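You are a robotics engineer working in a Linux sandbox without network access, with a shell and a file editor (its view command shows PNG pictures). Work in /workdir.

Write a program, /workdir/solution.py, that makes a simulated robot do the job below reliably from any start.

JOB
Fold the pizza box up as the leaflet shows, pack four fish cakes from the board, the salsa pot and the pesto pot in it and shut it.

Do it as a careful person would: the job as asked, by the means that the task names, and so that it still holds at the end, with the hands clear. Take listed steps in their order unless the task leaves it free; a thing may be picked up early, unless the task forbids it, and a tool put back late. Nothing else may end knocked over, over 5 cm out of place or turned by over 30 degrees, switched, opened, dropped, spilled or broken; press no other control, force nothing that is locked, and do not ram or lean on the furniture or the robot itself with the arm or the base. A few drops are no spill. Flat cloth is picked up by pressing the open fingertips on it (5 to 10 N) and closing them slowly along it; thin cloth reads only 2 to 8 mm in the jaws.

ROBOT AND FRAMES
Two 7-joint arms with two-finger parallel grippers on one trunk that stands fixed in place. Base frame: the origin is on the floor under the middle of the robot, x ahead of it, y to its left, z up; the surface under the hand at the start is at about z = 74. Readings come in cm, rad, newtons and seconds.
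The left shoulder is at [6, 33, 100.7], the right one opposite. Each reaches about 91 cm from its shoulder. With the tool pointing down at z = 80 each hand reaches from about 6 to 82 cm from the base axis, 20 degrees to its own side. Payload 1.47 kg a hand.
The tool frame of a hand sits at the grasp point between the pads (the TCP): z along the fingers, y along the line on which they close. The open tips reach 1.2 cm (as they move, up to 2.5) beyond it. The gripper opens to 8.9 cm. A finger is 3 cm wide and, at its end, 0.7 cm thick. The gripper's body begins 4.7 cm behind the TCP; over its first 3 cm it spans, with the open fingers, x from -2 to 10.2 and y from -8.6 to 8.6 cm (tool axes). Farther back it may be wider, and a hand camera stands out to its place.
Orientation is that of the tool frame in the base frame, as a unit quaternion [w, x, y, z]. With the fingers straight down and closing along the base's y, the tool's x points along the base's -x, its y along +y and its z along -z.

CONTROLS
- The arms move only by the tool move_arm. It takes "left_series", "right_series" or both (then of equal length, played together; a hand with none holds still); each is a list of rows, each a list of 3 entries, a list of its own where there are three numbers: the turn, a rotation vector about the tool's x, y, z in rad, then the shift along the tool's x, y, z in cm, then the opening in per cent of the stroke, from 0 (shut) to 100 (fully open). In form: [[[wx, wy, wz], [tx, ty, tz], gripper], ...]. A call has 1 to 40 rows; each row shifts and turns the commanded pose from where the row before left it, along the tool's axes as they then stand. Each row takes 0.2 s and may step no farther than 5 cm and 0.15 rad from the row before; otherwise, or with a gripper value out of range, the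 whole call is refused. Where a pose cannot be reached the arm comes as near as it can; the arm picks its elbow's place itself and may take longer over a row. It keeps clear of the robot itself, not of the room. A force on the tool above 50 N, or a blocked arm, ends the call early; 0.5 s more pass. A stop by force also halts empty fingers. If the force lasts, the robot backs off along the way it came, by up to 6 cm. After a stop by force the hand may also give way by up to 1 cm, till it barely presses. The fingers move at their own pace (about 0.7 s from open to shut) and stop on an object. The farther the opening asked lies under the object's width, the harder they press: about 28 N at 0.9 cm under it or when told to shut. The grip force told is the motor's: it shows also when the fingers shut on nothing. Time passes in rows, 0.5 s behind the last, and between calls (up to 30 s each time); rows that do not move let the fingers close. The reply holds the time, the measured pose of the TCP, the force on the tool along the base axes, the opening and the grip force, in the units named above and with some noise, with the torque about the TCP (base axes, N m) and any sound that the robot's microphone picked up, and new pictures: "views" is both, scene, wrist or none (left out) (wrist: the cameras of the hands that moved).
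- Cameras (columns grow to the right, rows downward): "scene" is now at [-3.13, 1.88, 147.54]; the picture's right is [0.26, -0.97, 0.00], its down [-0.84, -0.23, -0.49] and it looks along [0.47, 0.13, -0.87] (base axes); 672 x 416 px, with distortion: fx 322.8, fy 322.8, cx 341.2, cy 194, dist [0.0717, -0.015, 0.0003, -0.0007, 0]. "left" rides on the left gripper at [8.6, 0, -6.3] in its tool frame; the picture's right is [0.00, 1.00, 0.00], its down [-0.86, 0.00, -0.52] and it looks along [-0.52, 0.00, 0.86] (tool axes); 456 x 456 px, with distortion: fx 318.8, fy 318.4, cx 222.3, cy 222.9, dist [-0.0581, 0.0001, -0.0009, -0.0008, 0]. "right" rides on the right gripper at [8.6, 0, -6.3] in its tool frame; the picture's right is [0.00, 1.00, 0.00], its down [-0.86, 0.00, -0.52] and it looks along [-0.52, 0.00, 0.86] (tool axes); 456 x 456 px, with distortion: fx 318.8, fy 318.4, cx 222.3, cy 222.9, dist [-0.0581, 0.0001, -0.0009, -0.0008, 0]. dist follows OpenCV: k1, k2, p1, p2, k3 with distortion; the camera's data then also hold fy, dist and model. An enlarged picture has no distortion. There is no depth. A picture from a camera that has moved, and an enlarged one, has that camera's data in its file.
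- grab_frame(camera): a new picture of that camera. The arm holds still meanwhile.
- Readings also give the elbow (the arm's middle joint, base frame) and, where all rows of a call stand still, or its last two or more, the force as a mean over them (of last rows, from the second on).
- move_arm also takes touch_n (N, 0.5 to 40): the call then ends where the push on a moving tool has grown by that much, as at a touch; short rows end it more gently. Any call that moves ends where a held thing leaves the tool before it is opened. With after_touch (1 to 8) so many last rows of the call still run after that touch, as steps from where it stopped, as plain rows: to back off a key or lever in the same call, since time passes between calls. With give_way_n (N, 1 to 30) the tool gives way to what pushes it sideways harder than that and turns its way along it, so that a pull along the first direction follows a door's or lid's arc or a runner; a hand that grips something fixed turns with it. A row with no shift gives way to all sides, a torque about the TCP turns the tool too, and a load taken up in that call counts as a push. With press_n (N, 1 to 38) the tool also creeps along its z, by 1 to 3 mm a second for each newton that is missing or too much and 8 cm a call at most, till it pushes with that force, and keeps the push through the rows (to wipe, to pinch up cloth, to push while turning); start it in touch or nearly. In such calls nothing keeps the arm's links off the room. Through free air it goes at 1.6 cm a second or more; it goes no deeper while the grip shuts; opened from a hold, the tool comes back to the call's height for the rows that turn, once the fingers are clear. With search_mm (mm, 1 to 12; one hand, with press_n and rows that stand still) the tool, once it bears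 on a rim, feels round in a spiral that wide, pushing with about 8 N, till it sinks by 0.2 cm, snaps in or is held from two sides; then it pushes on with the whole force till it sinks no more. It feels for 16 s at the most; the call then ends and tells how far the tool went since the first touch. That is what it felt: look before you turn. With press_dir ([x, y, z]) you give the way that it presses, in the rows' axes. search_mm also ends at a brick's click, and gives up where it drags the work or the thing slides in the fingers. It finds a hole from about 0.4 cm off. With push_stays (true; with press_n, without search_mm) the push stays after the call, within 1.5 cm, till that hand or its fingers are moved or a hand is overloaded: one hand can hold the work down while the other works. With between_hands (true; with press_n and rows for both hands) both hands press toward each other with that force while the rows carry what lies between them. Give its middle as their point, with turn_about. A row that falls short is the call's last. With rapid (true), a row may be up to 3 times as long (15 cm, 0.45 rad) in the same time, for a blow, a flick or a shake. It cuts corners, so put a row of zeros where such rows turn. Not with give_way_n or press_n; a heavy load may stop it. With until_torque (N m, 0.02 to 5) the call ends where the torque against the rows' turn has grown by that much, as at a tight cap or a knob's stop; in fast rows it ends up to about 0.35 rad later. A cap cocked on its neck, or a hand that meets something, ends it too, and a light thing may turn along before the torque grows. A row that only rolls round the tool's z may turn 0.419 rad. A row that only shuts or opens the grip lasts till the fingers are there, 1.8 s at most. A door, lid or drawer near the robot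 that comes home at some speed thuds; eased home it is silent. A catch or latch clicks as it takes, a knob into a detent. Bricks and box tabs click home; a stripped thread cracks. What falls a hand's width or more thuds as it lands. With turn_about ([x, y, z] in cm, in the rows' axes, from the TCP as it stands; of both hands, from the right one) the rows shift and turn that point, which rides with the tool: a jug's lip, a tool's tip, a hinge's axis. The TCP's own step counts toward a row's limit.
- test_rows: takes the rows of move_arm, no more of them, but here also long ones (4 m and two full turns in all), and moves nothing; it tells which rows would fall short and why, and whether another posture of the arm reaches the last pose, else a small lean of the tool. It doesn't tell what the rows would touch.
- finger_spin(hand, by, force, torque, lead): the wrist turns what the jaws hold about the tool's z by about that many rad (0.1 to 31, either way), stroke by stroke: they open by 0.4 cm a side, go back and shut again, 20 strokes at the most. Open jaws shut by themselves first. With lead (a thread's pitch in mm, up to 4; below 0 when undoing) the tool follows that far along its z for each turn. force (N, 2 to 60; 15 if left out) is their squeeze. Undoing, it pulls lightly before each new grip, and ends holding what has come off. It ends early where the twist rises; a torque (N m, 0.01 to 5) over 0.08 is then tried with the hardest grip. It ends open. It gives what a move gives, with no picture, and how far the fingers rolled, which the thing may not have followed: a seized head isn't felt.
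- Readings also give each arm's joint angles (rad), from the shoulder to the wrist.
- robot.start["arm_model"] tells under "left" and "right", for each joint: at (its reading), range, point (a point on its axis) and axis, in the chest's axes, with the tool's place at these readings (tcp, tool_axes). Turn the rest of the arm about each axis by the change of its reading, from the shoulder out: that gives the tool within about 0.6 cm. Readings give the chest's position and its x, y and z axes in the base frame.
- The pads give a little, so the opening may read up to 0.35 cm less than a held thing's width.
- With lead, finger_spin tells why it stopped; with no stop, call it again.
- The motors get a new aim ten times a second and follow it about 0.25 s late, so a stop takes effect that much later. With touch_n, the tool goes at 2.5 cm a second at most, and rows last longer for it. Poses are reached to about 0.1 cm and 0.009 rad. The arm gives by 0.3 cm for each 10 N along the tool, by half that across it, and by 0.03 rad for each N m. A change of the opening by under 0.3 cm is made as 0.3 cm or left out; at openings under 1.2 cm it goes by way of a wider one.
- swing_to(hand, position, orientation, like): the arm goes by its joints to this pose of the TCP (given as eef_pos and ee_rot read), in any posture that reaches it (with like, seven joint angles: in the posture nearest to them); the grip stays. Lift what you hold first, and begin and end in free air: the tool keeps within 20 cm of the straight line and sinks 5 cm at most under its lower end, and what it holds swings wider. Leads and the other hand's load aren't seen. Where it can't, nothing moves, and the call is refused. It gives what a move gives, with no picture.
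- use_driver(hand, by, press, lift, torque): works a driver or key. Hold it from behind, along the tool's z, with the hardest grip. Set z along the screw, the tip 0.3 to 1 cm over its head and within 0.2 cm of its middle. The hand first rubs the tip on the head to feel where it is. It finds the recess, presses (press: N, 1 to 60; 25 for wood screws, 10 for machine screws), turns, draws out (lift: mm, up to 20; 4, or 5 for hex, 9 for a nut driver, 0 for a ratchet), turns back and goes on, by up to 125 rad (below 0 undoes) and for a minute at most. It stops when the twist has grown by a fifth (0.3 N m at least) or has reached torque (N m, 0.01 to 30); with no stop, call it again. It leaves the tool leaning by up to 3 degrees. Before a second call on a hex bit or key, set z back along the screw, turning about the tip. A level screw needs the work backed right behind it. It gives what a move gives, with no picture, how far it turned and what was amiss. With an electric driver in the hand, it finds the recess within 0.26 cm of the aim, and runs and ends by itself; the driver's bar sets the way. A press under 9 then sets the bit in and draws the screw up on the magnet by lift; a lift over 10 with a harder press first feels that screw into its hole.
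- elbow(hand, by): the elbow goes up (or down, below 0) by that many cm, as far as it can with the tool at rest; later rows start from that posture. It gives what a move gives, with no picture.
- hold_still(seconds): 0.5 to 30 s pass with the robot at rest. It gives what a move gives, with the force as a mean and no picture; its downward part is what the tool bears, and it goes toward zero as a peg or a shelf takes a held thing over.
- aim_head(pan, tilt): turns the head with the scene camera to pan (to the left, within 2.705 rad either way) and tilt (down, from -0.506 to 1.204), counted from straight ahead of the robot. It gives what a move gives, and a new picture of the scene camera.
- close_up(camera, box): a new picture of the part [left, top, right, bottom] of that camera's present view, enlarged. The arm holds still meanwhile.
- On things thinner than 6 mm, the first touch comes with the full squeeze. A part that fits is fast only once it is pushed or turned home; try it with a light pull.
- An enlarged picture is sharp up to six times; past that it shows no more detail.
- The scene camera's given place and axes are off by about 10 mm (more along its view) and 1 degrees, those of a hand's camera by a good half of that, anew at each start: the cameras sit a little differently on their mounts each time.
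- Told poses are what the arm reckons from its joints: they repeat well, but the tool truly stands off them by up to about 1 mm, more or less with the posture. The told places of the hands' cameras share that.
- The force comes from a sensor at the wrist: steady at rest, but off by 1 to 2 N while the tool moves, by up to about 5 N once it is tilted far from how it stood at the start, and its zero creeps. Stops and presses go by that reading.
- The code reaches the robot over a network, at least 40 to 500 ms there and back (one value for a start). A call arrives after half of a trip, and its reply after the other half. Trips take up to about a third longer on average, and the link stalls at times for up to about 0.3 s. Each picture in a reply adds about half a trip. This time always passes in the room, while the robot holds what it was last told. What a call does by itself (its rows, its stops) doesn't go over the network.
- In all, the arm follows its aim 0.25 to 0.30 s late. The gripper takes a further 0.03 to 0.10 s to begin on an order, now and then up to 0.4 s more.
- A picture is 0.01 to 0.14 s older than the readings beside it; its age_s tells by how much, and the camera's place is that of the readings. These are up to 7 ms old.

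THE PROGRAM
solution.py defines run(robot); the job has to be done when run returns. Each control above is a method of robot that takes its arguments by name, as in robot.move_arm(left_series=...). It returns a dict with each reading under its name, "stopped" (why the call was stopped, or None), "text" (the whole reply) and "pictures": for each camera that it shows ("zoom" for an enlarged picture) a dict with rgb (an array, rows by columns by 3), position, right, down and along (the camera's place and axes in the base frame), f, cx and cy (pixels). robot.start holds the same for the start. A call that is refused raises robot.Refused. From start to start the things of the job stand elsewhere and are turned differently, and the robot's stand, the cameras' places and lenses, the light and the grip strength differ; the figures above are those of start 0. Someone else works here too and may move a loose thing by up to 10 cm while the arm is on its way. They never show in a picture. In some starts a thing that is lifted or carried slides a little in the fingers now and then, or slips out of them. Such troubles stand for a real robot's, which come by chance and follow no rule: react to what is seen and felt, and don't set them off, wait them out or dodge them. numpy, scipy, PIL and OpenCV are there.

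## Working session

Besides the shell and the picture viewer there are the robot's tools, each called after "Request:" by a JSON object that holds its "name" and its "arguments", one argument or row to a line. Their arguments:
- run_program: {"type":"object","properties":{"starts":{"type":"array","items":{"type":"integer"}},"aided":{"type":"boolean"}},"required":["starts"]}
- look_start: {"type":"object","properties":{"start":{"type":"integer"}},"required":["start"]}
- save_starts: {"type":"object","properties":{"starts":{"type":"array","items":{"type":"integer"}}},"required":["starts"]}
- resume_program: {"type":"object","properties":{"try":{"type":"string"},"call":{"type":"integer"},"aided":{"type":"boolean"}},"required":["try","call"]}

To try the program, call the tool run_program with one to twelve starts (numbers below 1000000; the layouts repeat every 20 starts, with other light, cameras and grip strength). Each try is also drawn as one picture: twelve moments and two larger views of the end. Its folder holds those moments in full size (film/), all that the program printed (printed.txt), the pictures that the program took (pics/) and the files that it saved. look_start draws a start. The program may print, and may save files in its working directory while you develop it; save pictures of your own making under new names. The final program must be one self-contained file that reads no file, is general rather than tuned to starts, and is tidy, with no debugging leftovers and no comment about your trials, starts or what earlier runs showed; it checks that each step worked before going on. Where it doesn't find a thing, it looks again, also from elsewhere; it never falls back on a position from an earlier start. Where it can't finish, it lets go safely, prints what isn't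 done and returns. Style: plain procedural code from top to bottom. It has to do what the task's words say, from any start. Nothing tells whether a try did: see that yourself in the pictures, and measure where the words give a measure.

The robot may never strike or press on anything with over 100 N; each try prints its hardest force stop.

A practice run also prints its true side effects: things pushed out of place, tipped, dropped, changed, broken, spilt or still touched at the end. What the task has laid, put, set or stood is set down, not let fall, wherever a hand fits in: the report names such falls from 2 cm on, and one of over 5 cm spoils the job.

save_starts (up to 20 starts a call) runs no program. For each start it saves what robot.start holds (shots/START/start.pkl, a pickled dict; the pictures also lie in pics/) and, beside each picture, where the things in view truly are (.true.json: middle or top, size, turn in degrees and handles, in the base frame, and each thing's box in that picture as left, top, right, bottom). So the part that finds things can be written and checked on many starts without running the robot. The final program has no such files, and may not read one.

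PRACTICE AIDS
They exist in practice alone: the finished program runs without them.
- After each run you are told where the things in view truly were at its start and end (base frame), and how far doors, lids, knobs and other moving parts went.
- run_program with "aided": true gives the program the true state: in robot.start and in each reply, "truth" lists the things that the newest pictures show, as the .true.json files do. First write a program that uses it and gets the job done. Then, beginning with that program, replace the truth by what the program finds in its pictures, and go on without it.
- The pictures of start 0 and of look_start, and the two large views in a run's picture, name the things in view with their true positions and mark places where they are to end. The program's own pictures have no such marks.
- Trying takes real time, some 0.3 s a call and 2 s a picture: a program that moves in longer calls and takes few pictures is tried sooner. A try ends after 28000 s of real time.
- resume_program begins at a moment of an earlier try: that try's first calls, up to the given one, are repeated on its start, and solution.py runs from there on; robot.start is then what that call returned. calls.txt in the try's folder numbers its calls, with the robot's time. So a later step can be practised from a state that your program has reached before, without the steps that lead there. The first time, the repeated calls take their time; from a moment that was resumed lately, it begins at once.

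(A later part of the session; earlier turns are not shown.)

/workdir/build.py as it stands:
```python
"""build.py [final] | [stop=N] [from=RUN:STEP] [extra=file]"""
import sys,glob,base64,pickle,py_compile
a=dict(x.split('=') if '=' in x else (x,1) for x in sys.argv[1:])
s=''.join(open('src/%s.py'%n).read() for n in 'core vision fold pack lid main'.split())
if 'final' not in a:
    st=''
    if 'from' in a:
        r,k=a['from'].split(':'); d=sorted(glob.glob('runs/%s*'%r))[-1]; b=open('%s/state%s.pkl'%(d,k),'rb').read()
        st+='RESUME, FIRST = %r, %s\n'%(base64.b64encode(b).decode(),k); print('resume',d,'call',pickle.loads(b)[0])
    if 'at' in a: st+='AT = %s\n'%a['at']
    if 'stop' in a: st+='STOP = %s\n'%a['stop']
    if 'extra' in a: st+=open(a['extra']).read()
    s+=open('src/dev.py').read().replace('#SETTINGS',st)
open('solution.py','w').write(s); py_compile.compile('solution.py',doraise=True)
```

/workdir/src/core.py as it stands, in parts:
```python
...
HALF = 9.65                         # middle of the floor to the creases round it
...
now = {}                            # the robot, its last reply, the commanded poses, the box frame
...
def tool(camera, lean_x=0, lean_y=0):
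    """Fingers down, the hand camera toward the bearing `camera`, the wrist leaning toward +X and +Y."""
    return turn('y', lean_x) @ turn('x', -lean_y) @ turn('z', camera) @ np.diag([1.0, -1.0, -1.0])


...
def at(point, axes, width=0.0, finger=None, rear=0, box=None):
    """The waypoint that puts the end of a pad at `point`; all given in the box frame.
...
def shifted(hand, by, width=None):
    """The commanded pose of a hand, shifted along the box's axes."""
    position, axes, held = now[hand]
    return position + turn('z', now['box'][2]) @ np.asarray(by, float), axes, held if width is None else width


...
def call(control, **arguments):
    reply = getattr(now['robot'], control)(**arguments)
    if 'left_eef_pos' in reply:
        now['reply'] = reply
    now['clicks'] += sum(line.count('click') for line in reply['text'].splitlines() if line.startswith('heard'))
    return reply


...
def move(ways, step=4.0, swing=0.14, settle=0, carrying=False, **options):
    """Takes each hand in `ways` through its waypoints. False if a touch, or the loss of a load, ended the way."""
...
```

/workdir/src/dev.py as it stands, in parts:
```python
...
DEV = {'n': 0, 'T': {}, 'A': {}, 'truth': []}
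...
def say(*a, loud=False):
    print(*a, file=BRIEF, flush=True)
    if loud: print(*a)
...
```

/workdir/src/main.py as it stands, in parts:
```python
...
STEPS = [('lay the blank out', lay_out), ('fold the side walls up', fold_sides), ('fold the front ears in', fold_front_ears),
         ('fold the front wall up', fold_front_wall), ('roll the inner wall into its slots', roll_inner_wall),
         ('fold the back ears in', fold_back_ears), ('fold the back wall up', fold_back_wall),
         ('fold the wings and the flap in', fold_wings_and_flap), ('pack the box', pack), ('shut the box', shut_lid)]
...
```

```bash
cd /workdir && cat src/vision.py
```

```text
# ---------------------------------------------------------------- the box as a model

def ear(side, end):
    return f"{SIDES[side]} {'front' if end > 0 else 'back'} ear"


def panel_list():
    """For each panel: the panel that it hangs on, a point of its crease, its outward direction and its corners."""
    def across(*corners):
        return list(corners) + [(-x, y) for x, y in corners[::-1]]

    panels = {
        'floor': (None, (0, -HALF), (0, 1), across((HALF, -HALF), (HALF, HALF))),
        'front wall': ('floor', (0, HALF), (0, 1), across((9.7, HALF), (9.7, 14.5))),
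        'wall top': ('front wall', (0, 14.5), (0, 1), across((9.35, 14.5), (9.35, 15.1))),
        'inner wall': ('wall top', (0, 15.1), (0, 1), across((9.33, 15.1), (9.07, 19.65))),
        'back wall': ('floor', (0, -HALF), (0, -1), across((HALF, -14.5), (HALF, -HALF))),
        'lid': ('back wall', (0, -14.5), (0, -1), across((9.3, -32.85), (9.3, -14.5))),
        'flap': ('lid', (0, -32.85), (0, -1), across((7.55, -36.85), (8.75, -32.85)))}
    for side, name in SIDES.items():
        def mirrored(*corners):
            return [(side * x, y) for x, y in corners]

        panels[name + ' side'] = ('floor', (side * HALF, 0), (side, 0),
                                  mirrored((HALF, -9.35), (14.45, -9.35), (14.45, 9.35), (HALF, 9.35)))
        panels[ear(side, 1)] = (name + ' side', (0, 9.35), (0, 1),
                                mirrored((9.9, 9.35), (14.25, 9.35), (14.25, 13.3), (13.3, 15.25), (9.9, 15.25)))
        panels[ear(side, -1)] = (name + ' side', (0, -9.35), (0, -1),
                                 mirrored((9.9, -14.95), (13.3, -14.95), (14.25, -12.95), (14.25, -9.35), (9.9, -9.35)))
        panels[name + ' tab'] = ('inner wall', (0, 19.6), (0, 1), mirrored((3.6, 19.6), (7.2, 19.6), (7.2, 19.93), (3.6, 19.93)))
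        panels[name + ' wing'] = ('lid', (side * 9.22, 0), (side, 0),
                                  mirrored((9.22, -32.15), (13.22, -30.6), (13.22, -19.45), (11.9, -17), (10.5, -15.55),
                                           (9.22, -15.05)))
    return panels


def edge_samples():
    """Points along all edges of the panels' two faces: panel, the two corners' numbers and the share between them."""
    samples, first = [], 0
    for panel, (_, _, _, corners) in enumerate(PANELS.values()):
        for face in range(2):
            for i, corner in enumerate(corners):
                j = (i + 1) % len(corners)
                count = int(np.linalg.norm(np.subtract(corners[j], corner)) / 0.7)
                samples += [(panel, first + i, first + j, (k + 1) / (count + 1)) for k in range(count)]
            first += len(corners)
    return np.array(samples)


SIDES = {1: 'far', -1: 'near'}
LOCKED = ('front wall', 'wall top', 'inner wall', 'far side', 'near side', 'far front ear', 'near front ear')
PANELS = panel_list()
SAMPLES = edge_samples()


def slabs(folds):
    """The corners of each panel in the box frame. `folds` gives the creases' angles; 'floor' tips the tray up."""
    frames, result = {None: (np.eye(3), np.zeros(3))}, []
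    for name, (parent, crease, outward, corners) in PANELS.items():
        crease = vec(*crease, CARD / 2)
        bend = cv2.Rodrigues(vec(outward[1], -outward[0], 0) * np.radians(folds.get(name, 0)))[0]
        if name == 'back wall' and 'floor' in folds:
            parent = None
        axes, origin = frames[parent]
        axes, origin = frames[name] = axes @ bend, axes @ (crease - bend @ crease) + origin
        result.append(np.array([(x, y, z) for z in (0, CARD) for x, y in corners]) @ axes.T + origin)
    return result


def sample_points(corners, samples):
    share = samples[:, 3:]
    return corners[samples[:, 1].astype(int)] * (1 - share) + corners[samples[:, 2].astype(int)] * share


# ---------------------------------------------------------------- pictures

def view_of(picture, camera):
    """A picture without distortion or colour cast, with its camera's pose and the place of the arms in it."""
    matrix = np.array([[picture['f'], 0, picture['cx']], [0, picture.get('fy', picture['f']), picture['cy']], [0, 0, 1]])
    rgb = np.ascontiguousarray(picture['rgb'])
    if picture.get('dist') is not None:
        rgb = cv2.undistort(rgb, matrix, np.array(picture['dist'], float))
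    rgb = rgb.astype(np.float32) + 2
    smooth = cv2.GaussianBlur(rgb, (0, 0), 1)
    if camera not in now['white']:
        low, high = np.percentile(smooth[..., 2], (75, 92))
        now['white'][camera] = np.median(smooth[(smooth[..., 2] >= low) & (smooth[..., 2] <= high)], axis=0)
    rgb, smooth = rgb / now['white'][camera], np.log(smooth / now['white'][camera])
    view = dict(camera=camera, matrix=matrix, size=rgb.shape[1::-1], rgb=rgb, light=np.exp(smooth.max(axis=2)),
                warm=smooth[..., 0] - smooth[..., 2], red=smooth[..., 0] - smooth[..., 1],
                position=np.array(picture['position'], float),
                axes=np.array([picture['right'], picture['down'], picture['along']], float).T,
                carrier=np.eye(3) if camera == 'scene' else measured(camera)[1])
    view['hidden'] = arm_mask(view)
    return view


def lens(view, mount=None):
    """The camera's true place and axes. `mount` is the shift and turn by which it sits off its given pose."""
    mount = now['mounts'][view['camera']] if mount is None else mount
    return (view['position'] + view['carrier'] @ mount[:3],
            cv2.Rodrigues(view['carrier'] @ np.radians(mount[3:]))[0] @ view['axes'])


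def project(view, points, mount=None):
    """Pixels of points in the base frame, and how many pixels a cm takes there."""
    position, axes = lens(view, mount)
    seen = (np.asarray(points, float) - position) @ axes
    depth = np.maximum(seen[..., 2], 0.5)
    return seen[..., :2] / depth[..., None] * np.diag(view['matrix'])[:2] + view['matrix'][:2, 2], view['matrix'][0, 0] / depth


def on_level(view, pixels, height):
    """Where the rays through these pixels meet the level `height` over the table."""
    position, axes = lens(view)
    rays = np.concatenate([pixels, np.ones_like(pixels[..., :1])], axis=-1) @ np.linalg.inv(view['matrix']).T @ axes.T
    return position + rays * (now['table'] + height - position[2]) / np.minimum(rays[..., 2:], -1e-3)


def pick(image, pixels):
    """The image's values at these pixels, 0 outside."""
    grid = np.asarray(pixels, np.float32).reshape(len(pixels), -1, 2)
    return cv2.remap(image, grid, None, cv2.INTER_LINEAR).reshape(np.shape(pixels)[:-1] + image.shape[2:])


def from_above(view, image, middle, reach, cell, height=0.0):
    """The image laid out on the level `height` round `middle`, rows along y, and the place of each of its cells."""
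    steps = np.arange(-reach, reach, cell)
    grid = np.stack([*np.meshgrid(middle[0] + steps, middle[1] + steps),
                     np.full((len(steps),) * 2, now['table'] + height)], axis=-1)
    return pick(image.astype(np.float32), project(view, grid)[0]), grid[..., :2]


def arm_mask(view):
    """The part of a picture that the arms may hide."""
    mask = np.zeros(view['warm'].shape, np.float32)
    for hand in HANDS:
        position, axes = measured(hand)
        half = min(opening(hand), STROKE) / 2
        chains = [[((0, side * (half + 0.3), 1.5), 1.8), ((0, side * (half + 1), -2), 2), ((0, side * (4 + 0.7 * half), -5), 2.4),
                   ((0, side * 2.5, -9), 3.8)] for side in (1, -1)]
        if hand != view['camera']:
            chains += [[((0, 0, -10), 5), ((0, 0, -27), 6)], [((-4, 0, -10), 2.5), ((9, 0, -7.5), 2.8)]]
        chains = [[(position + axes @ point, radius) for point, radius in chain] for chain in chains]
        if hand != view['camera']:
            elbow = np.array(now['reply'][hand + '_elbow'], float)
            chains.append([(position - 25 * axes[:, 2], 8), (elbow, 8), (vec(*SHOULDER[hand], CHEST), 8)])
        for chain in chains:
            for (start, radius), (end, end_radius) in zip(chain, chain[1:]):
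                pixels, scales = project(view, np.linspace(start, end, 12))
                for pixel, scale, size in zip(pixels, scales, np.linspace(radius, end_radius, 12)):
                    if scale < view['matrix'][0, 0] / 4:
                        cv2.circle(mask, (int(pixel[0]), int(pixel[1])), int(size * scale), 1, -1)
    return mask


def snap(camera):
    return view_of(call('grab_frame', camera=camera)['pictures'][camera], camera)


def enlarged(points, margin):
    """An enlarged picture from the scene camera that takes in these points."""
    pixels, scales = project(now['scene'], points)
    low = np.maximum(pixels.min(axis=0) - margin * scales.mean(), 0)
    high = np.minimum(pixels.max(axis=0) + margin * scales.mean(), now['scene']['size'])
    reply = call('close_up', camera='scene', box=[int(value) for value in (*low, *high)])
    return view_of(reply['pictures']['zoom'], 'scene')


# ---------------------------------------------------------------- finding the box

def rough_box(view, folds, near, reach, turns):
    """The place within `reach` cm and `turns` degrees of `near` where the model best covers the brown of the card."""
    cell, half = 0.5, 48
    card = (view['warm'] > 0.3) & (view['red'] < 0.38) & (view['light'] > 0.2)
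    brown = from_above(view, (card - 0.5) * (1 - view['hidden']), near, half + reach, cell)[0]
    parts, found = slabs(folds), []
    for yaw in near[2] + np.arange(-turns, turns + 1, 3):
        shape = np.zeros((int(2 * half / cell),) * 2, np.float32)
        for corners in parts:
            shadow = on_level(view, project(view, to_world(corners, (*near[:2], yaw)))[0], 0)
            cv2.fillConvexPoly(shape, cv2.convexHull(np.round((shadow[:, :2] - near[:2] + half) / cell).astype(np.int32)), 1)
        template = 2 * shape - cv2.dilate(shape, np.ones((11, 11), np.uint8))
        _, score, _, (column, row) = cv2.minMaxLoc(cv2.matchTemplate(brown, template, cv2.TM_CCORR))
        found.append((score, near[0] - reach + column * cell, near[1] - reach + row * cell, yaw))
    return vec(*max(found)[1:])


def match_outline(view, folds, box, mount, reach):
    """For the visible points of the model's outline: their samples, normals, scales and the card's edge near each."""
    parts = slabs(folds)
    corners, scales = project(view, to_world(np.concatenate(parts), box), mount)
    shape = np.zeros(np.multiply(view['warm'].shape, 4), np.uint8)
    for part in np.split(corners, np.cumsum([len(part) for part in parts])[:-1]):
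        cv2.fillConvexPoly(shape, cv2.convexHull(np.round(np.clip(part, -4000, 4000) * 64).astype(np.int32)), 1, shift=4)
    pixels, scale = project(view, to_world(sample_points(np.concatenate(parts), SAMPLES), box), mount)
    along = corners[SAMPLES[:, 2].astype(int)] - corners[SAMPLES[:, 1].astype(int)]
    normals = along[:, ::-1] * (1, -1) / (np.linalg.norm(along, axis=1, keepdims=True) + 1e-9)
    normals *= np.where(pick(shape, 4 * (pixels + 0.6 * normals)) > 0, -1, 1)[:, None]

    def across(image, offsets, zoom=1):
        return pick(image, zoom * (pixels[:, None] + normals[:, None] * np.asarray(offsets)[..., None]))

    free = 1 - view['hidden']
    keep = (across(shape, (0.5, 2, 4, 6), 4).max(axis=1) == 0) & (across(shape, (-1, -2.5), 4).min(axis=1) > 0)
    keep &= across(free, (-4, 0, 4)).min(axis=1) > 0.99
    pixels, normals, scale = pixels[keep], normals[keep], scale[keep]
    if not keep.any():
        return SAMPLES[keep], normals, scale, pixels
    offsets = np.arange(-60, 60.1, 0.5)
    offsets = offsets[np.abs(offsets) < reach * scale.max() + 1.5]
    blue = np.ascontiguousarray(view['rgb'][..., 2])
    rise = across(blue, offsets + 1) - across(blue, offsets - 1)
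    rise *= (across(view['warm'], offsets + 3.5) < 0.24) & (np.abs(offsets) < reach * scale[:, None] + 1.5)
    rise *= np.maximum(across(view['warm'], offsets - 3), across(view['warm'], offsets - 5)) > 0.28
    weight = np.maximum(rise - 0.6 * rise.max(axis=1, keepdims=True), 0)
    weight *= np.abs(offsets - offsets[rise.argmax(axis=1)][:, None]) < 2.1
    offset = np.where(rise.max(axis=1) > 0.07, weight @ offsets / (weight.sum(axis=1) + 1e-9), np.nan)
    return SAMPLES[keep], normals, scale, pixels + normals * offset[:, None]


def fit_box(views, folds, box, loose=(), cameras=()):
    """Fits the box's place, the `loose` creases and the `cameras`' mounts to the card's outline in the views.

    Returns the place, the creases, the mounts and, for each panel, whether each visible point lies on the outline."""
    def unpack(values):
        mounts = dict(now['mounts'], **dict(zip(cameras, values[3 + len(loose):].reshape(-1, 6))))
        return values[:3], dict(folds, **dict(zip(loose, values[3:]))), mounts

    def misses(values):
        place, angles, mounts = unpack(values)
        corners = to_world(np.concatenate(slabs(angles)), place)
        return np.concatenate([
            np.sum((project(view, sample_points(corners, samples), mounts[view['camera']])[0] - edges) * normals, axis=1) / scale
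            for view, (samples, normals, scale, edges) in zip(views, matches)])

    prior = np.concatenate([box, [folds.get(name, 0) for name in loose], np.zeros(6 * len(cameras))])
    spread = np.concatenate([(3, 3, 8), [6] * len(loose), [0.7] * 6 * len(cameras)])
    values = np.concatenate([prior[:3 + len(loose)]] + [now['mounts'][camera] for camera in cameras])
    for reach in (2.0, 1.2, 0.6, 0.3):
        place, angles, mounts = unpack(values)
        matches = [match_outline(view, angles, place, mounts[view['camera']], reach) for view in views]
        values = least_squares(lambda v: np.append(np.nan_to_num(misses(v)), 0.03 * (v - prior) / spread), values,
                               loss='cauchy', f_scale=reach / 4, x_scale=spread, max_nfev=12).x
    hits = np.abs(np.nan_to_num(misses(values), nan=9)) < 0.22
    panels = np.concatenate([match[0][:, 0] for match in matches])
    return (*unpack(values), {name: hits[panels == number] for number, name in enumerate(PANELS)})


def share(hits, *names):
    """Which part of the visible outline of these panels (of all, if none is named) lies where the model has it."""
    chosen = np.concatenate([hits[name] for name in names or PANELS])
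    return chosen.sum() / max(len(chosen), 5 if names else 40)


def look():
    """Finds the box anew in an enlarged picture. Returns its creases as measured, and how each panel fits."""
    folds = now['folds']
    loose = [name for name in folds if name not in LOCKED or 'inner wall' not in folds]
    for attempt in range(3):
        views = [enlarged(to_world(np.concatenate(slabs(folds))), 14 if attempt else 3)]
        near = rough_box(views[0], folds, now['box'], 13, 36) if attempt else now['box']
        views += [snap(hand) for hand in HANDS if attempt == 2]
        box, angles, _, hits = fit_box(views, folds, near, loose)
        if share(hits) > 0.7:
            set_box(*box)
            return angles, hits
    raise Trouble('the box is not seen as it should be')


# ---------------------------------------------------------------- finding the other things

def find_board(view):
    """The corners of the blue board, or None."""
    blue, grid = from_above(view, view['warm'] < -0.45, (50, 10), 50, 0.25, BOARD)
    contours = cv2.findContours((blue > 0.5).astype(np.uint8), cv2.RETR_EXTERNAL, cv2.CHAIN_APPROX_SIMPLE)[0]
    hulls = [cv2.convexHull(grid[contour[:, 0, 1], contour[:, 0, 0]].astype(np.float32)) for contour in contours]
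    hull = max(hulls, key=cv2.contourArea, default=None)
    if hull is not None and cv2.contourArea(hull) > 380:
        return cv2.boxPoints(cv2.minAreaRect(hull))


def find_table_edge(view):
    """The x of the wooden strip along the table's near edge, or None."""
    cell = 0.25
    warm, grid = from_above(view, np.where(view['hidden'] > 0, np.nan, view['warm']), (50, -5), 40, cell)
    bare = np.roll(np.abs(warm) < 0.17, -8, axis=1) & np.roll(np.abs(warm) < 0.17, -30, axis=1)
    strip = ((warm > 0.3) & bare)[:, :140].sum(axis=0) * cell
    if strip.max() > 10:
        return grid[0, np.flatnonzero(strip > strip.max() / 2)[-1], 0]


def find_items(view, middle, reach):
    """The kind, the place and the area of colour of each fish cake and pot within `reach` of `middle`."""
    cell, green, items = max(0.08, reach / 200), view['warm'] - view['red'], []
    colours = ((CAKE, (view['red'] > 0.38) & (green > 0.5) & (view['light'] > 0.2), 2.3, 12),
               ('salsa pot', (view['red'] > 0.3) & (green < 0.2), 3.2, 0.4),
               ('pesto pot', (view['red'] < 0) & (green > 0.1) & (green - 3 * view['red'] > 0.28), 3.2, 0.4))
    disc = cv2.getStructuringElement(cv2.MORPH_ELLIPSE, (int(2.6 / cell) * 2 + 1,) * 2) * cell ** 2
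    for kind, colour, height, least in colours:
        top, grid = from_above(view, colour & (view['light'] > 0.13) & (view['hidden'] == 0), middle, reach, cell, height)
        for _, place, _ in items:
            top[np.linalg.norm(grid - place, axis=2) < 3.3] = 0
        for _ in range(CONTENTS.count(kind)):
            _, area, _, (column, row) = cv2.minMaxLoc(cv2.filter2D(top, -1, disc, borderType=cv2.BORDER_CONSTANT))
            if area < least:
                break
            place = grid[row, column]
            for _ in range(4):
                weight = top * (np.linalg.norm(grid - place, axis=2) < 2.8)
                place = np.tensordot(weight, grid, 2) / weight.sum()
            top[weight > 0] = 0
            items.append((kind, place, area))
    return items
```

```bash
cd /workdir && cat src/pack.py src/lid.py; cat b.sh mont.py off.py
```

```text
# ---------------------------------------------------------------- packing

SLOTS = [vec(x, y) for y in (-5.65, -0.3, 5.05) for x in (3.7, -3.7)]


def item_pose(place, height, width, rear):
    """The left hand round an item whose foot is `height` over the table at `place` (base frame)."""
    return at((*to_box((*place, 0))[:2], height + 0.35), facing('left'), width, rear=rear)


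def look_down(kind, place):
    """Where the item near `place` is, seen by the left hand's camera from straight above it; None if it is gone."""
    for attempt in range(3):
        position, axes, width = item_pose(place, 6, 6.6, 21)
        position[:2] += place - (position + axes @ (8.6, 0, -6.3))[:2]
        travel({'left': (position, axes, width)}, settle=2)
        spots = [spot for seen, spot, _ in find_items(snap('left'), place, 8) if seen == kind]
        spot = min(spots, key=lambda spot: np.linalg.norm(spot - place), default=None)
        if spot is None or np.linalg.norm(spot - place) < 1.3:
            return spot
        place = spot


def all_items():
    """The items in and round the box and on the board, seen from the head."""
    travel({'left': at((0, 42, 22), facing('left', 0, 18), 6.6)})
    corners = np.concatenate([to_world(slabs({})[0])[:, :2], now['board']])
    view = enlarged(np.column_stack([corners, np.full(len(corners), now['table'])]), 8)
    return find_items(view, (corners.min(axis=0) + corners.max(axis=0)) / 2, 40)


def in_tray(place):
    return np.abs(to_box((*place, 0))[:2]).max() < HALF


def pack_item(kind, place, slot):
    """Takes an item to its slot, low all the way. False if it was not found, not gripped or lost."""
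    place, goal = look_down(kind, place), to_world((*slot, 0))[:2]
    if place is None:
        return False
    foot = CARD if in_tray(place) else BOARD if gap_to(now['board'], [place]) < 0 else 0
    grip = 4.45 if kind == CAKE else 4.8
    rear = least_rear('left', item_pose(place, 6, grip, 0), item_pose(goal, 6, grip, 0), least=15)

    def pose(spot, height, width=grip):
        return item_pose(spot, height, width, rear)

    move({'left': [pose(place, 5.5, 6.6), pose(place, foot + 0.8, 6.6), pose(place, foot, 6.6)]}, step=3)
    move({'left': [pose(place, foot, 5.3), pose(place, foot)]}, settle=3)
    if now['reply']['left_finger_force'] < 0.8:
        move({'left': [pose(place, foot, 6.6)] * 2 + [pose(place, 6, 6.6)]})
        return False
    line = np.linspace(place, goal, int(np.linalg.norm(goal - place) / 1.5) + 2)
    out = np.abs(to_box(np.column_stack([line, np.zeros(len(line))]))[:, :2]).max(axis=1)
    heights = np.interp(out, (4, 5.2, 14.5, 18), (1.5, 5.9, 5.9, BOARD + 0.9))
    heights[np.argmin(out):] = heights.min(where=out == out.min(), initial=5.9)
    way = [pose(spot, height) for spot, height in zip(line, heights)] + [pose(goal, 1.1), pose(goal, 0.6), pose(goal, CARD)]
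    if not move({'left': way}, step=2, settle=2, carrying=True):
        rise(7, 'left')
        return False
    move({'left': [pose(goal, CARD, 5.6)]}, settle=2)
    move({'left': [pose(goal, 6, 5.6)]})
    return True


def pack():
    look()
    for attempt in range(8):
        items = all_items()
        look()
        packed = [to_box((*place, 0))[:2] for _, place, _ in items if in_tray(place)]
        if len(packed) == len(CONTENTS):
            return
        free = [slot for slot in SLOTS if all(np.linalg.norm(slot - spot) > 3.5 for spot in packed)]
        waiting = sorted((item for item in items if not in_tray(item[1])), key=lambda item: np.linalg.norm(item[1] - now['box'][:2]))
        for (kind, place, _), slot in zip(waiting, free):
            if not pack_item(kind, place, slot):
                break
    raise Trouble('not everything is in the box')


# ---------------------------------------------------------------- folding the lid

def tipped(point, angle):
    """A point of the tray when that is tipped up by `angle` about the back crease."""
    pivot = vec(0, -HALF, CARD / 2)
    return pivot + turn('x', angle) @ (np.asarray(point, float) - pivot)


def fold_back_wall():
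    """With the lid held flat, tips the tray up until the back wall stands square to its floor."""
    face, rear = HALF + 0.6, 0

    def pose(angle, outward):
        return at(tipped((0, face + outward, 3.6), angle), tool(0, 0, np.interp(angle, (0, 90), (42, 15))), rear=rear)

    hold('right', 2.5, -24, 25)
    move({'left': [(*now['left'][:2], 4)] * 3})
    rise(10, 'left')
    look()
    rear = least_rear('left', pose(90, 0), pose(60, 0))
    travel({'left': at((0, face + 3, 10), tool(0, 0, 42), rear=rear)})
    move({'left': [pose(0, 2.5), pose(0, 0.5)]})
    move({'left': [pose(0, -0.3)]}, step=0.5, settle=2)
    if not bear({'left': (None, 8, None)}, within=2):
        raise Trouble('the finger does not bear on the front wall')
    face += beyond('left', pose(0, 0))[1]
    move({'left': [pose(a, -0.35) for a in (3, 8, 15, 22, 30, 38, 45, 52, 60, 68, 75, 80, 85, 90)]}, step=1.5, settle=2)
    call('hold_still', seconds=5)
    move({'left': [pose(a, -0.3) for a in (82, 75, 68, 60, 52, 45, 38)]}, step=1.5, settle=2)
    move({'left': [pose(38, 0.4), pose(38, 4)]}, step=0.7, settle=2)
    now['folds']['floor'] = 35
    move({'left': [shifted('left', (0, 0, 3))]})


def set_tray_down():
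    """The right hand takes the lid by its far wing and lets it rise until the tray stands on the table."""
    def pose(angle, width, back=0.0):
        axes = turn('x', -angle) @ tool(-90, 0, -15)
        return at(tipped((9.0, -21.5, 1.9), -angle) - axes[:, 2] * back, axes, width)

    travel({'right': pose(0, 4, 7)})
    move({'right': [pose(0, 4), pose(0, 0.9)]})
    move({'right': [(*now['right'][:2], 0)]}, settle=2)
    move({'left': [shifted('left', by) for by in ((0, 0, 5), (0, 4, 14), (0, 12, 20))]})
    travel({'left': at((0, 18, 22), facing('left', 0, 18))})
    move({'right': [pose(a, 0) for a in (5, 10, 16, 22, 28, 34, 39)]}, step=1.2, settle=2)
    move({'right': [(*now['right'][:2], 3.5)] * 3})
    move({'right': [pose(39, 3.5, 8)]})
    move({'right': [shifted('right', (0, -15, 8))]})
    del now['folds']['floor']
    now['folds']['back wall'] = 38


def fold_wings_and_flap():
    travel({'left': at((-10, -6, 19), facing('left', -3, 10), 4)})
    look()
    fold_panel('left', 'near wing', 3.98, -24, 158)
    hold('left', -3, -22, -16, 28)
    rise(9, 'right')
    fold_panel('right', 'far wing', 3.98, -23.5, 158)
    move({'right': [shifted('right', (0, -10, 1))]})
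    fold_panel('right', 'flap', 4.0, -1, 97)
    look()
    set_tray_down()


# ---------------------------------------------------------------- shutting the box

def lid_point(lid, radius, off):
    """A point `off` over the middle plane of the lid, when that is turned by `lid` degrees from upright."""
    return vec(0, -HALF, 4.95) + radius * vec(0, sin(lid), cos(lid)) + off * vec(0, -cos(lid), sin(lid))


def shut_lid():
    """The right hand folds the lid over and backs the box; the left tucks the flap in and presses the lid home."""
    def front(y, z, lean=50):
        return at((0, y, z), tool(0, 0, lean))

    def on_flap(lid, flap, lean, off=0.0):
        point = lid_point(lid, 18.35, 0) + 2.5 * vec(0, sin(lid + flap), cos(lid + flap))
        point[1] -= np.interp(flap, (57, 80, 100), (0, 0.5, 0.7))
        return at(point + (0.2 + off) * vec(0, -cos(lid + flap), sin(lid + flap)), tool(0, 0, lean))

    def behind(point, lean, width=0.0):
        return at(point, tool(0, 0, -lean), width, (0, 1, 0))

    def astride(lid):
        """One fingertip on the lid, the other on the back wall."""
        top = lid_point(lid, 7.3 + (lid - 68) * 0.035, 0.2)
        return behind(top, np.degrees(np.arccos((top[1] + 9.85) / 8.3)), 8.3)

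    rise(12, 'left')
    travel({'left': front(16, 12), 'right': behind((0, -42, 24), 50)})
    look()
    travel({'left': front(14, 10), 'right': behind((0, -42, 14), 50)})
    move({'left': [front(13, 4), front(10.3, 4)], 'right': [behind((0, -38, 3.2), 55)]}, step=3)
    move({'right': [behind((0, -23, 3.2), 58)]})
    move({'right': [behind(tipped((0, -HALF - 12, -0.4), -a), 62) for a in (35, 50, 62, 74, 83, 90)]}, step=1.5, settle=2)
    move({'right': [behind(lid_point(a, 7.3, 0.3), np.interp(a, (0, 30, 68), (62, 55, 18)))
                    for a in (8, 16, 24, 32, 40, 48, 56, 62, 68)]}, step=1, swing=0.08, settle=2)
    move({'right': [behind(lid_point(68, 7.3, 0.2), 17, width) for width in (1.5, 3, 4.5, 6, 7.2, 8.3, 8.3)] + [astride(68)]},
         swing=0.07, settle=2)
    move({'left': [front(15, 5), front(15, 12), on_flap(68, 57, 50, 2)]})
    move({'left': [on_flap(68, flap, 55) for flap in (60, 75, 88, 100)]}, step=0.5, settle=2)
    move({'left': [on_flap(lid, 100, 58) for lid in (72, 76, 79)]}, step=0.5, settle=2)
    move({'right': [astride(77), astride(81)]}, step=0.6, swing=0.06, settle=2)
    move({'left': [shifted('left', (0, 2, 0.5))]}, step=0.6, settle=2)
    move({'left': [front(11, 10, 35), front(6, 10, 30), front(6, 7.5, 30)]})
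    move({'left': [front(6, 5.25, 30)]}, step=0.4, settle=2)
    call('hold_still', seconds=5)
    move({'right': [shifted('right', (0, -0.5, 1.5)), shifted('right', (0, -4, 8))]}, step=1)
    move({'left': [front(6, 7, 30)]}, step=1)
    move({'left': [front(20, 18, 30)], 'right': [shifted('right', (0, -12, 6))]})
    now['folds'].update(dict.fromkeys(('back wall', 'lid', 'flap', 'far wing', 'near wing', 'far back ear', 'near back ear'), 90))
    look()
# b.sh RUN [grep pattern]
d=$(ls -d runs/$1 runs/$1_* 2>/dev/null | head -1); grep -E "${2:-.}" $d/brief.txt | sed -E 's/fit_box:[0-9]+<//; s/<[a-z_]+:[0-9]+//; s/-0\.0 /0 /g; s/([[ ])0\.0 /\10 /g' | cut -c1-${3:-170}
import sys, glob
from PIL import Image
def mont(files, out, cols=2, w=672):
    ims=[Image.open(f).convert('RGB') for f in files]
    ims=[i.resize((w,int(i.height*w/i.width))) for i in ims]
    h=max(i.height for i in ims); rows=(len(ims)+cols-1)//cols
    M=Image.new('RGB',(w*cols,h*rows))
    for k,i in enumerate(ims): M.paste(i,((k%cols)*w,(k//cols)*h))
    M.save(out)
if __name__=='__main__':
    run=sorted(glob.glob('runs/%s*'%sys.argv[1]))[-1]; kind=sys.argv[2]; n=int(sys.argv[3])
    mont(sorted(glob.glob(run+'/pics/*%s.png'%kind))[-n:], 'pics/m.png', int(sys.argv[4]) if len(sys.argv)>4 else 2, int(sys.argv[5]) if len(sys.argv)>5 else 560)
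"""offline helpers: views of a recorded run"""
import json, glob, pickle, re, numpy as np
from PIL import Image
exec(''.join(open('src/%s.py'%n).read() for n in 'core vision fold pack lid'.split()))
def rundir(run): return (glob.glob('runs/'+run)+glob.glob('runs/%s_*'%run))[0]
def load_state(run,k):
    d=rundir(run); n,st,A=pickle.load(open('%s/state%d.pkl'%(d,k),'rb')); now.update(st); return d
def shots(run):
    """call number -> (file, readings)"""
    d=rundir(run); files=[f for f in sorted(glob.glob(d+'/pics/*.png')) if not f.split('/')[-1].startswith('000')]
    out={}; rd={}
    for b in re.split(r'^# ',open(d+'/log.txt').read(),flags=re.M)[1:]:
        n,c=b.split()[:2]
        for k,v in re.findall(r'^((?:left|right)_[a-z_ ]+): (\[[^\]]*\]|[-\d.]+)',b,flags=re.M): rd[k]=eval(v)
        if c in('grab_frame','close_up','aim_head'): out[int(n)]=(files.pop(0),dict(rd))
    return out
def load(shot):
    f,now['reply']=shot
    j=json.load(open(f[:-4]+'.json')); j['rgb']=np.array(Image.open(f).convert('RGB'))
    cam=f[:-4].split('_')[-1]
    return view_of(j,'scene' if cam=='zoom' else cam)
def true_box(run,n):
    l=[l for l in open(rundir(run)+'/brief.txt') if l.startswith('   fit %d '%n)][-1]
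    b,e=[np.array(x.split(),float) for x in re.findall(r'\[([^\]]*)\]',l)[:2]]
    return np.append(b[:2]+turn('z',b[2])[:2,:2]@e[:2],b[2]+e[2])
```

```bash
cd /workdir && for r in 067_start1 067_start4 067_start2 065_start14 062; do echo "--- $r"; sh b.sh $r "roll_inner|step 4|done 3|done 4|FAILED" 200; done; ls runs | tail -12
```

```text
--- 067_start1
== done 3 t228 [38.4 -20.5 0.9] box[0.03 -0.24 0.09] fw=23 lbe=-13 lfe=83 ls=86 rbe=-6 rfe=82 rs=85 wt=14
== step 4 roll_inner_wall call 128
130 t230 roll_inner_wall:827 L[0.1 21.1 3.3] F[-0.5 -0.4 0.1] w0.0 g22.7 
131 t233 roll_inner_wall:828 L[0.2 10.8 5.5] F[-0.7 1.5 1.2] w5.0 g0.4 fw=85 iw=5 lfe=89 ls=84 rfe=89 rs=83 wt=23
132 t237 roll_inner_wall:830 L[0.2 7.8 3.9] F[-3.2 3.6 14.2] w5.3 g5.6 fw=92 iw=22 lfe=106 rfe=104 wt=62
133 t240 roll_inner_wall:831 L[0.1 8.2 0.8] F[-0.3 -1.7 3.2] w2.8 g1.4 fw=89 iw=64 lfe=90 ls=89 rfe=90 rs=89 wt=93
134 t242 roll_inner_wall:834 L[0 9.2 0.9] F[2.0 -5.9 -6.5] w0.9 g27.2 iw=110 wt=70
135 t244 roll_inner_wall:839 L[0.2 9.4 1.3] F[-0.1 -0.2 -0.2] w3.0 g0.1 
136 t246 roll_inner_wall:840 L[0.1 9.3 5.8] F[0 -0.2 0.2] w0.0 g20.8 
137 t248 roll_inner_wall:841 L[0.1 9.2 5.2] F[-8.1 6.1 19.0] w0.0 g21.1 fw=90
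138 t249 roll_inner_wall:842 L[0.2 9.3 7.7] F[0 -0.1 0.0] w0.0 g20.8 
FAILED at 138 roll_inner_wall box[0.06 -0.10 0.02] fw=90 iw=109 lbe=-13 lfe=90 ls=88 rbe=-6 rfe=90 rs=88 wt=70
  File "solution.py", line 844, in roll_inner_wall
--- 067_start4
== done 3 t243 [52.0 -31.2 0.9] box[0.09 -0.35 0.10] fw=22 lbe=-14 lfe=80 ls=85 rbe=-4 rfe=84 rs=84 wt=14
== step 4 roll_inner_wall call 121
123 t246 roll_inner_wall:827 L[-0.1 21.2 3.7] F[-0.3 0.1 0.4] w0.0 g21.6 
124 t249 roll_inner_wall:828 L[-0.1 11.0 5.7] F[-0.6 1.7 0.8] w5.0 g0.1 fw=87 iw=4 lfe=89 ls=82 rfe=89 wt=21
125 t252 roll_inner_wall:830 L[0 7.9 4.3] F[-2.0 2.6 12.1] w5.3 g4.9 fw=92 iw=12 lfe=109 rfe=110 wt=66
126 t255 roll_inner_wall:831 L[0.2 8.7 1.9] F[-0.3 4.8 14.9] w3.4 g10.4 fw=90 iw=9 lfe=90 ls=89 rfe=93 rs=88 wt=82
127 t264 roll_inner_wall:834 L[-0.1 9.3 1.7] F[2.0 -1.1 2.3] w3.3 g12.4 fw=84 iw=13 rfe=89 wt=88
128 t266 roll_inner_wall:838 L[0 8.8 1.7] F[-3.2 6.6 12.2] w3.3 g13.5 fw=91 iw=9 lfe=96 rfe=96 wt=85
129 t274 roll_inner_wall:834 L[0 9.3 1.7] F[-1.8 0.3 2.0] w3.3 g12.7 fw=84 iw=12 lfe=89 rfe=89 wt=89
130 t276 roll_inner_wall:838 L[0 8.8 1.7] F[-7.0 8.0 12.9] w3.3 g13.3 fw=91 iw=9 lfe=93 rfe=95 wt=85
131 t283 roll_inner_wall:834 L[0 9.3 1.7] F[1.3 -0.6 1.5] w3.3 g12.6 fw=84 iw=12 lfe=89 rfe=89 wt=89
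132 t285 roll_inner_wall:838 L[0 8.8 1.7] F[-5.3 8.4 13.6] w3.3 g11.5 fw=91 iw=9 lfe=93 rfe=95 wt=84
133 t293 roll_inner_wall:834 L[0 9.3 1.7] F[-2.6 0.6 1.3] w3.3 g11.7 fw=85 iw=12 lfe=89 rfe=89 wt=89
134 t296 roll_inner_wall:838 L[0.2 8.7 1.7] F[-4.6 5.6 10.2] w3.3 g12.4 fw=91 iw=9 lfe=93 rfe=95 wt=84
135 t297 roll_inner_wall:839 L[0.2 9.3 2.1] F[-1.4 0.4 4.2] w3.4 g3.1 fw=83 lfe=89 rfe=89
  ! 135 roll_inner_wall:839 stopped in row 3 (left hand): the held thing left the tool; the commanded pose is now the measured one
136 t299 roll_inner_wall:839 R[0.1 -2.1 0.8] F[-2.8 -2.4 33.9] w0.0 g21.8 
137 t300 roll_inner_wall:839 L[0.2 9.4 2.2] F[1.4 0.2 5.0] w3.4 g3.0 
138 t302 roll_inner_wall:840 L[0 9.3 6.3] F[-0.3 1.1 3.3] w2.6 g20.9 fw=64 iw=6 lfe=87 rfe=85 rs=84 wt=67
139 t304 roll_inner_wall:841 L[0 9.1 5.3] F[-2.3 2.2 10.3] w2.6 g20.4 fw=59 iw=9 ls=88 rfe=87 rs=87 wt=95
140 t305 roll_inner_wall:842 L[-0.1 9.2 8.0] F[0 0.5 0.5] w2.6 g21.1 iw=6 rfe=84 rs=84 wt=57
FAILED at 140 roll_inner_wall box[0.17 -0.19 0.15] fw=58 iw=6 lbe=-14 lfe=86 ls=87 rbe=-4 rfe=84 rs=84 wt=57
  File "solution.py", line 844, in roll_inner_wall
--- 067_start2
== done 3 t225 [48.3 -14.4 -2.6] box[-0.03 -0.46 -0.41] fw=20 lbe=-20 lfe=84 ls=88 rbe=-7 rfe=83 rs=85 wt=20
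== step 4 roll_inner_wall call 119
121 t227 roll_inner_wall:827 L[0 21.0 3.4] F[0 -0.4 0.4] w0.0 g22.4 
122 t230 roll_inner_wall:828 L[0.1 10.6 5.6] F[-0.8 0.5 2.6] w5.0 g1.3 fw=83 iw=5 lfe=89 rfe=88 rs=84 wt=32
123 t234 roll_inner_wall:830 L[0.1 7.8 3.6] F[-2.7 2.4 8.7] w5.1 g2.8 fw=91 iw=14 lfe=98 rfe=99 rs=87 wt=75
124 t237 roll_inner_wall:831 L[0.2 8.2 1.1] F[-0.2 0.9 8.3] w2.9 g2.5 iw=54 lfe=92 ls=91 rfe=92 rs=90 wt=98
  ! 124 roll_inner_wall:831 stopped in row 10 (left hand): the held thing left the tool; the commanded pose is now the measured one
125 t238 roll_inner_wall:831 R[0.1 -2.1 0.8] F[-4.2 -3.7 38.5] w0.0 g22.3 lfe=90 rfe=90
126 t239 roll_inner_wall:831 L[0.2 8.2 1.1] F[1.9 -2.6 3.2] w2.8 g1.4 
127 t242 roll_inner_wall:834 L[0 9.3 1.3] F[3.3 -3.8 -6.5] w0.9 g23.9 iw=109 wt=71
128 t245 roll_inner_wall:839 L[0.1 9.4 1.6] F[-0.1 -0.5 0.4] w3.0 g0.1 iw=102 wt=77
129 t247 roll_inner_wall:840 L[0.1 9.3 6.0] F[-0.2 -0.4 0.6] w0.0 g21.0 
130 t249 roll_inner_wall:841 L[0.1 9.2 5.1] F[-3.7 1.4 11.7] w0.0 g22.0 iw=98 rs=89 wt=81
  ! 130 roll_inner_wall:841 heard: click, click
131 t251 roll_inner_wall:842 L[0.1 9.3 8.0] F[-0.2 -0.4 0.6] w0.0 g20.4 
== done 4 t251 [48.2 -14.7 -2.5] box[-0.03 -0.02 0.49] fw=90 iw=98 lbe=-20 lfe=90 ls=90 rbe=-7 rfe=90 rs=89 wt=81
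--- 065_start14
== done 3 t232 [47.3 -24.0 -2.0] box[0.03 -0.28 -0.01] fw=28 lbe=-12 lfe=85 ls=86 rbe=-9 rfe=85 rs=86 wt=7
== step 4 roll_inner_wall call 114
116 t234 roll_inner_wall:818 L[-0.1 21.0 3.7] F[-0.3 -0.2 0.7] w0.0 g20.1 
117 t238 roll_inner_wall:819 L[-0.1 10.6 5.8] F[0 2.6 1.7] w5.0 g0.0 fw=91 iw=5 lfe=91 ls=84 rfe=91 rs=85 wt=13
118 t241 roll_inner_wall:821 L[-0.1 7.7 4.1] F[-3.0 4.5 10.7] w5.2 g4.1 iw=14 lfe=103 rfe=103 wt=66
119 t244 roll_inner_wall:822 L[-0.2 8.2 1.2] F[0.2 1.0 4.6] w3.0 g2.6 fw=89 iw=58 lfe=90 ls=90 rfe=90 rs=90 wt=93
120 t247 roll_inner_wall:823 L[-0.2 9.2 1.4] F[1.6 -1.4 -5.3] w1.0 g20.1 iw=110 wt=70
121 t249 roll_inner_wall:825 L[-0.2 9.2 1.5] F[-0.2 -0.4 0.3] w3.0 g0.0 iw=106 wt=73
122 t250 roll_inner_wall:826 L[-0.2 9.1 6.0] F[-0.5 -0.3 0.0] w0.0 g20.2 
123 t252 roll_inner_wall:827 L[-0.2 9.0 5.1] F[-2.2 0.4 9.8] w0.0 g22.1 iw=98 wt=81
  ! 123 roll_inner_wall:827 heard: click, click
124 t254 roll_inner_wall:828 L[-0.1 9.1 8.0] F[-0.1 -0.2 0.3] w0.0 g19.7 
== done 4 t254 [47.3 -24.2 -2.0] box[0.01 -0.13 -0.03] fw=90 iw=98 lbe=-12 lfe=90 ls=89 rbe=-9 rfe=90 rs=89 wt=81
--- 062
== done 3 t175 [37.2 -13.2 -1.3] box[0.03 -0.08 0.28] fw=19 lbe=-12 lfe=84 ls=87 rbe=-8 rfe=83 rs=85 wt=20
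== step 4 roll_inner_wall call 92
94 t177 roll_inner_wall:814 L[0 21.2 3.5] F[0.2 0.3 -0.1] w0.0 g22.1 
95 t180 roll_inner_wall:815 L[-0.1 10.7 5.7] F[-0.4 1.4 1.8] w5.0 g0.7 fw=83 iw=5 lfe=89 ls=85 rfe=88 rs=83 wt=32
96 t183 roll_inner_wall:817 L[-0.1 8.2 4.2] F[-1.4 4.1 7.4] w5.0 g2.8 fw=91 iw=14 lfe=103 rfe=99 wt=61
97 t185 roll_inner_wall:818 L[-0.1 7.9 3.7] F[-2.6 3.5 9.9] w5.3 g4.1 iw=30 lfe=100
98 t187 roll_inner_wall:819 L[-0.1 7.8 2.9] F[0 2.0 5.1] w4.4 g1.9 iw=48 lfe=94 rfe=94 rs=86 wt=65
99 t189 roll_inner_wall:820 L[-0.1 8.3 1.0] F[0 0.9 4.5] w3.0 g2.4 fw=89 iw=55 lfe=91 rfe=91 rs=90 wt=96
100 t192 roll_inner_wall:821 L[-0.1 9.3 1.3] F[0.4 -0.6 -6.3] w0.9 g22.5 iw=110 ls=90 wt=71
101 t194 roll_inner_wall:823 L[-0.1 9.4 1.5] F[-0.1 0.3 -0.1] w3.0 g0.1 iw=104 wt=74
102 t196 roll_inner_wall:824 L[-0.1 9.2 5.9] F[0 0.1 0.0] w0.0 g21.1 
103 t198 roll_inner_wall:825 L[-0.1 9.1 5.1] F[-4.4 4.3 15.1] w0.0 g22.5 iw=97 wt=82
  ! 103 roll_inner_wall:825 heard: click, click
104 t199 roll_inner_wall:826 L[-0.1 9.3 7.9] F[-0.3 0.2 -0.3] w0.0 g20.3 
== done 4 t199 [37.1 -13.3 -1.0] box[0.11 -0.00 -0.02] fw=89 iw=97 lbe=-12 lfe=90 ls=89 rbe=-8 rfe=90 rs=89 wt=82
FAILED at 149 fold_wings_and_flap box[0.35 -1.85 0.23] tilt36 bw=36 fw=90 iw=97 lbe=88 lfe=90 ls=89 rbe=91 rfe=90 rlw=5 rs=92 wt=82
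061_start0
062_start0
063_start0
064_start0
065_start1
065_start14
065_start2
065_start4
066_start4
067_start1
067_start2
067_start4
```

View /workdir/start0/pics/000_scene.png

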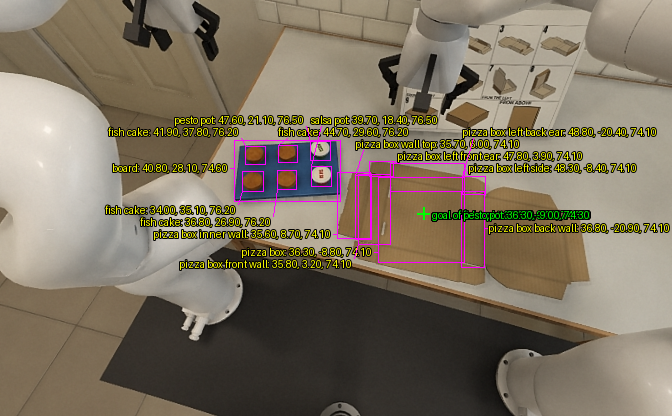

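```bash
cd /workdir && cat > x.py <<'EOF'
def raw(tag):
    say('   ', tag, {k: DEV['A'][k] for k in ('fw','wt','iw','lfe','rfe','ls','rs')}, 'sum', DEV['A']['fw']+DEV['A']['wt']+DEV['A']['iw'], loud=True)
def exp():
    def pose(y, z, lean=0, width=0):
        return at((0, HALF + y, z), tool(0, 0, lean), width, (0, -1, 0), 0)
    def follow(points, **options):
        move({'left': [pose(*point) for point in points]}, **options)
    call('hold_still', seconds=0.5); raw('start')
    say(DEV['T']['inner wall'], DEV['T'].keys(), loud=True)
    now['right'] = shifted('right', (0, 0, -0.9)); 
    follow([(-0.35, 0.9)], settle=2); raw('same')
    follow([(-0.35, 0.5)], step=0.2, settle=2); raw('lower')
    follow([(-1.8, 1.0, 0, 3)] * 3); raw('open')
    follow([(-1.8, 7, 0, 3), (-0.4, 7), (-0.4, 6)])
    for z in (4.8, 4.5, 4.2, 4.0):
        follow([(-0.4, z)], step=0.4, settle=2); raw('press')
    for y in (-0.1, 0.2, -0.4, -0.8, -0.4):
        follow([(y, 4.3)], step=0.4, settle=2); raw('wiggle')
    follow([(-0.4, 8)]); raw('end')
    raise SystemExit
STEPS[4] = ('x', exp)
EOF
sed -i "s/    now\['right'\] = shifted('right', (0, 0, -0.9)); //" x.py
python3 build.py from=067_start1:4 at=134 extra=x.py
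```

```text
resume runs/067_start1 call 128
```

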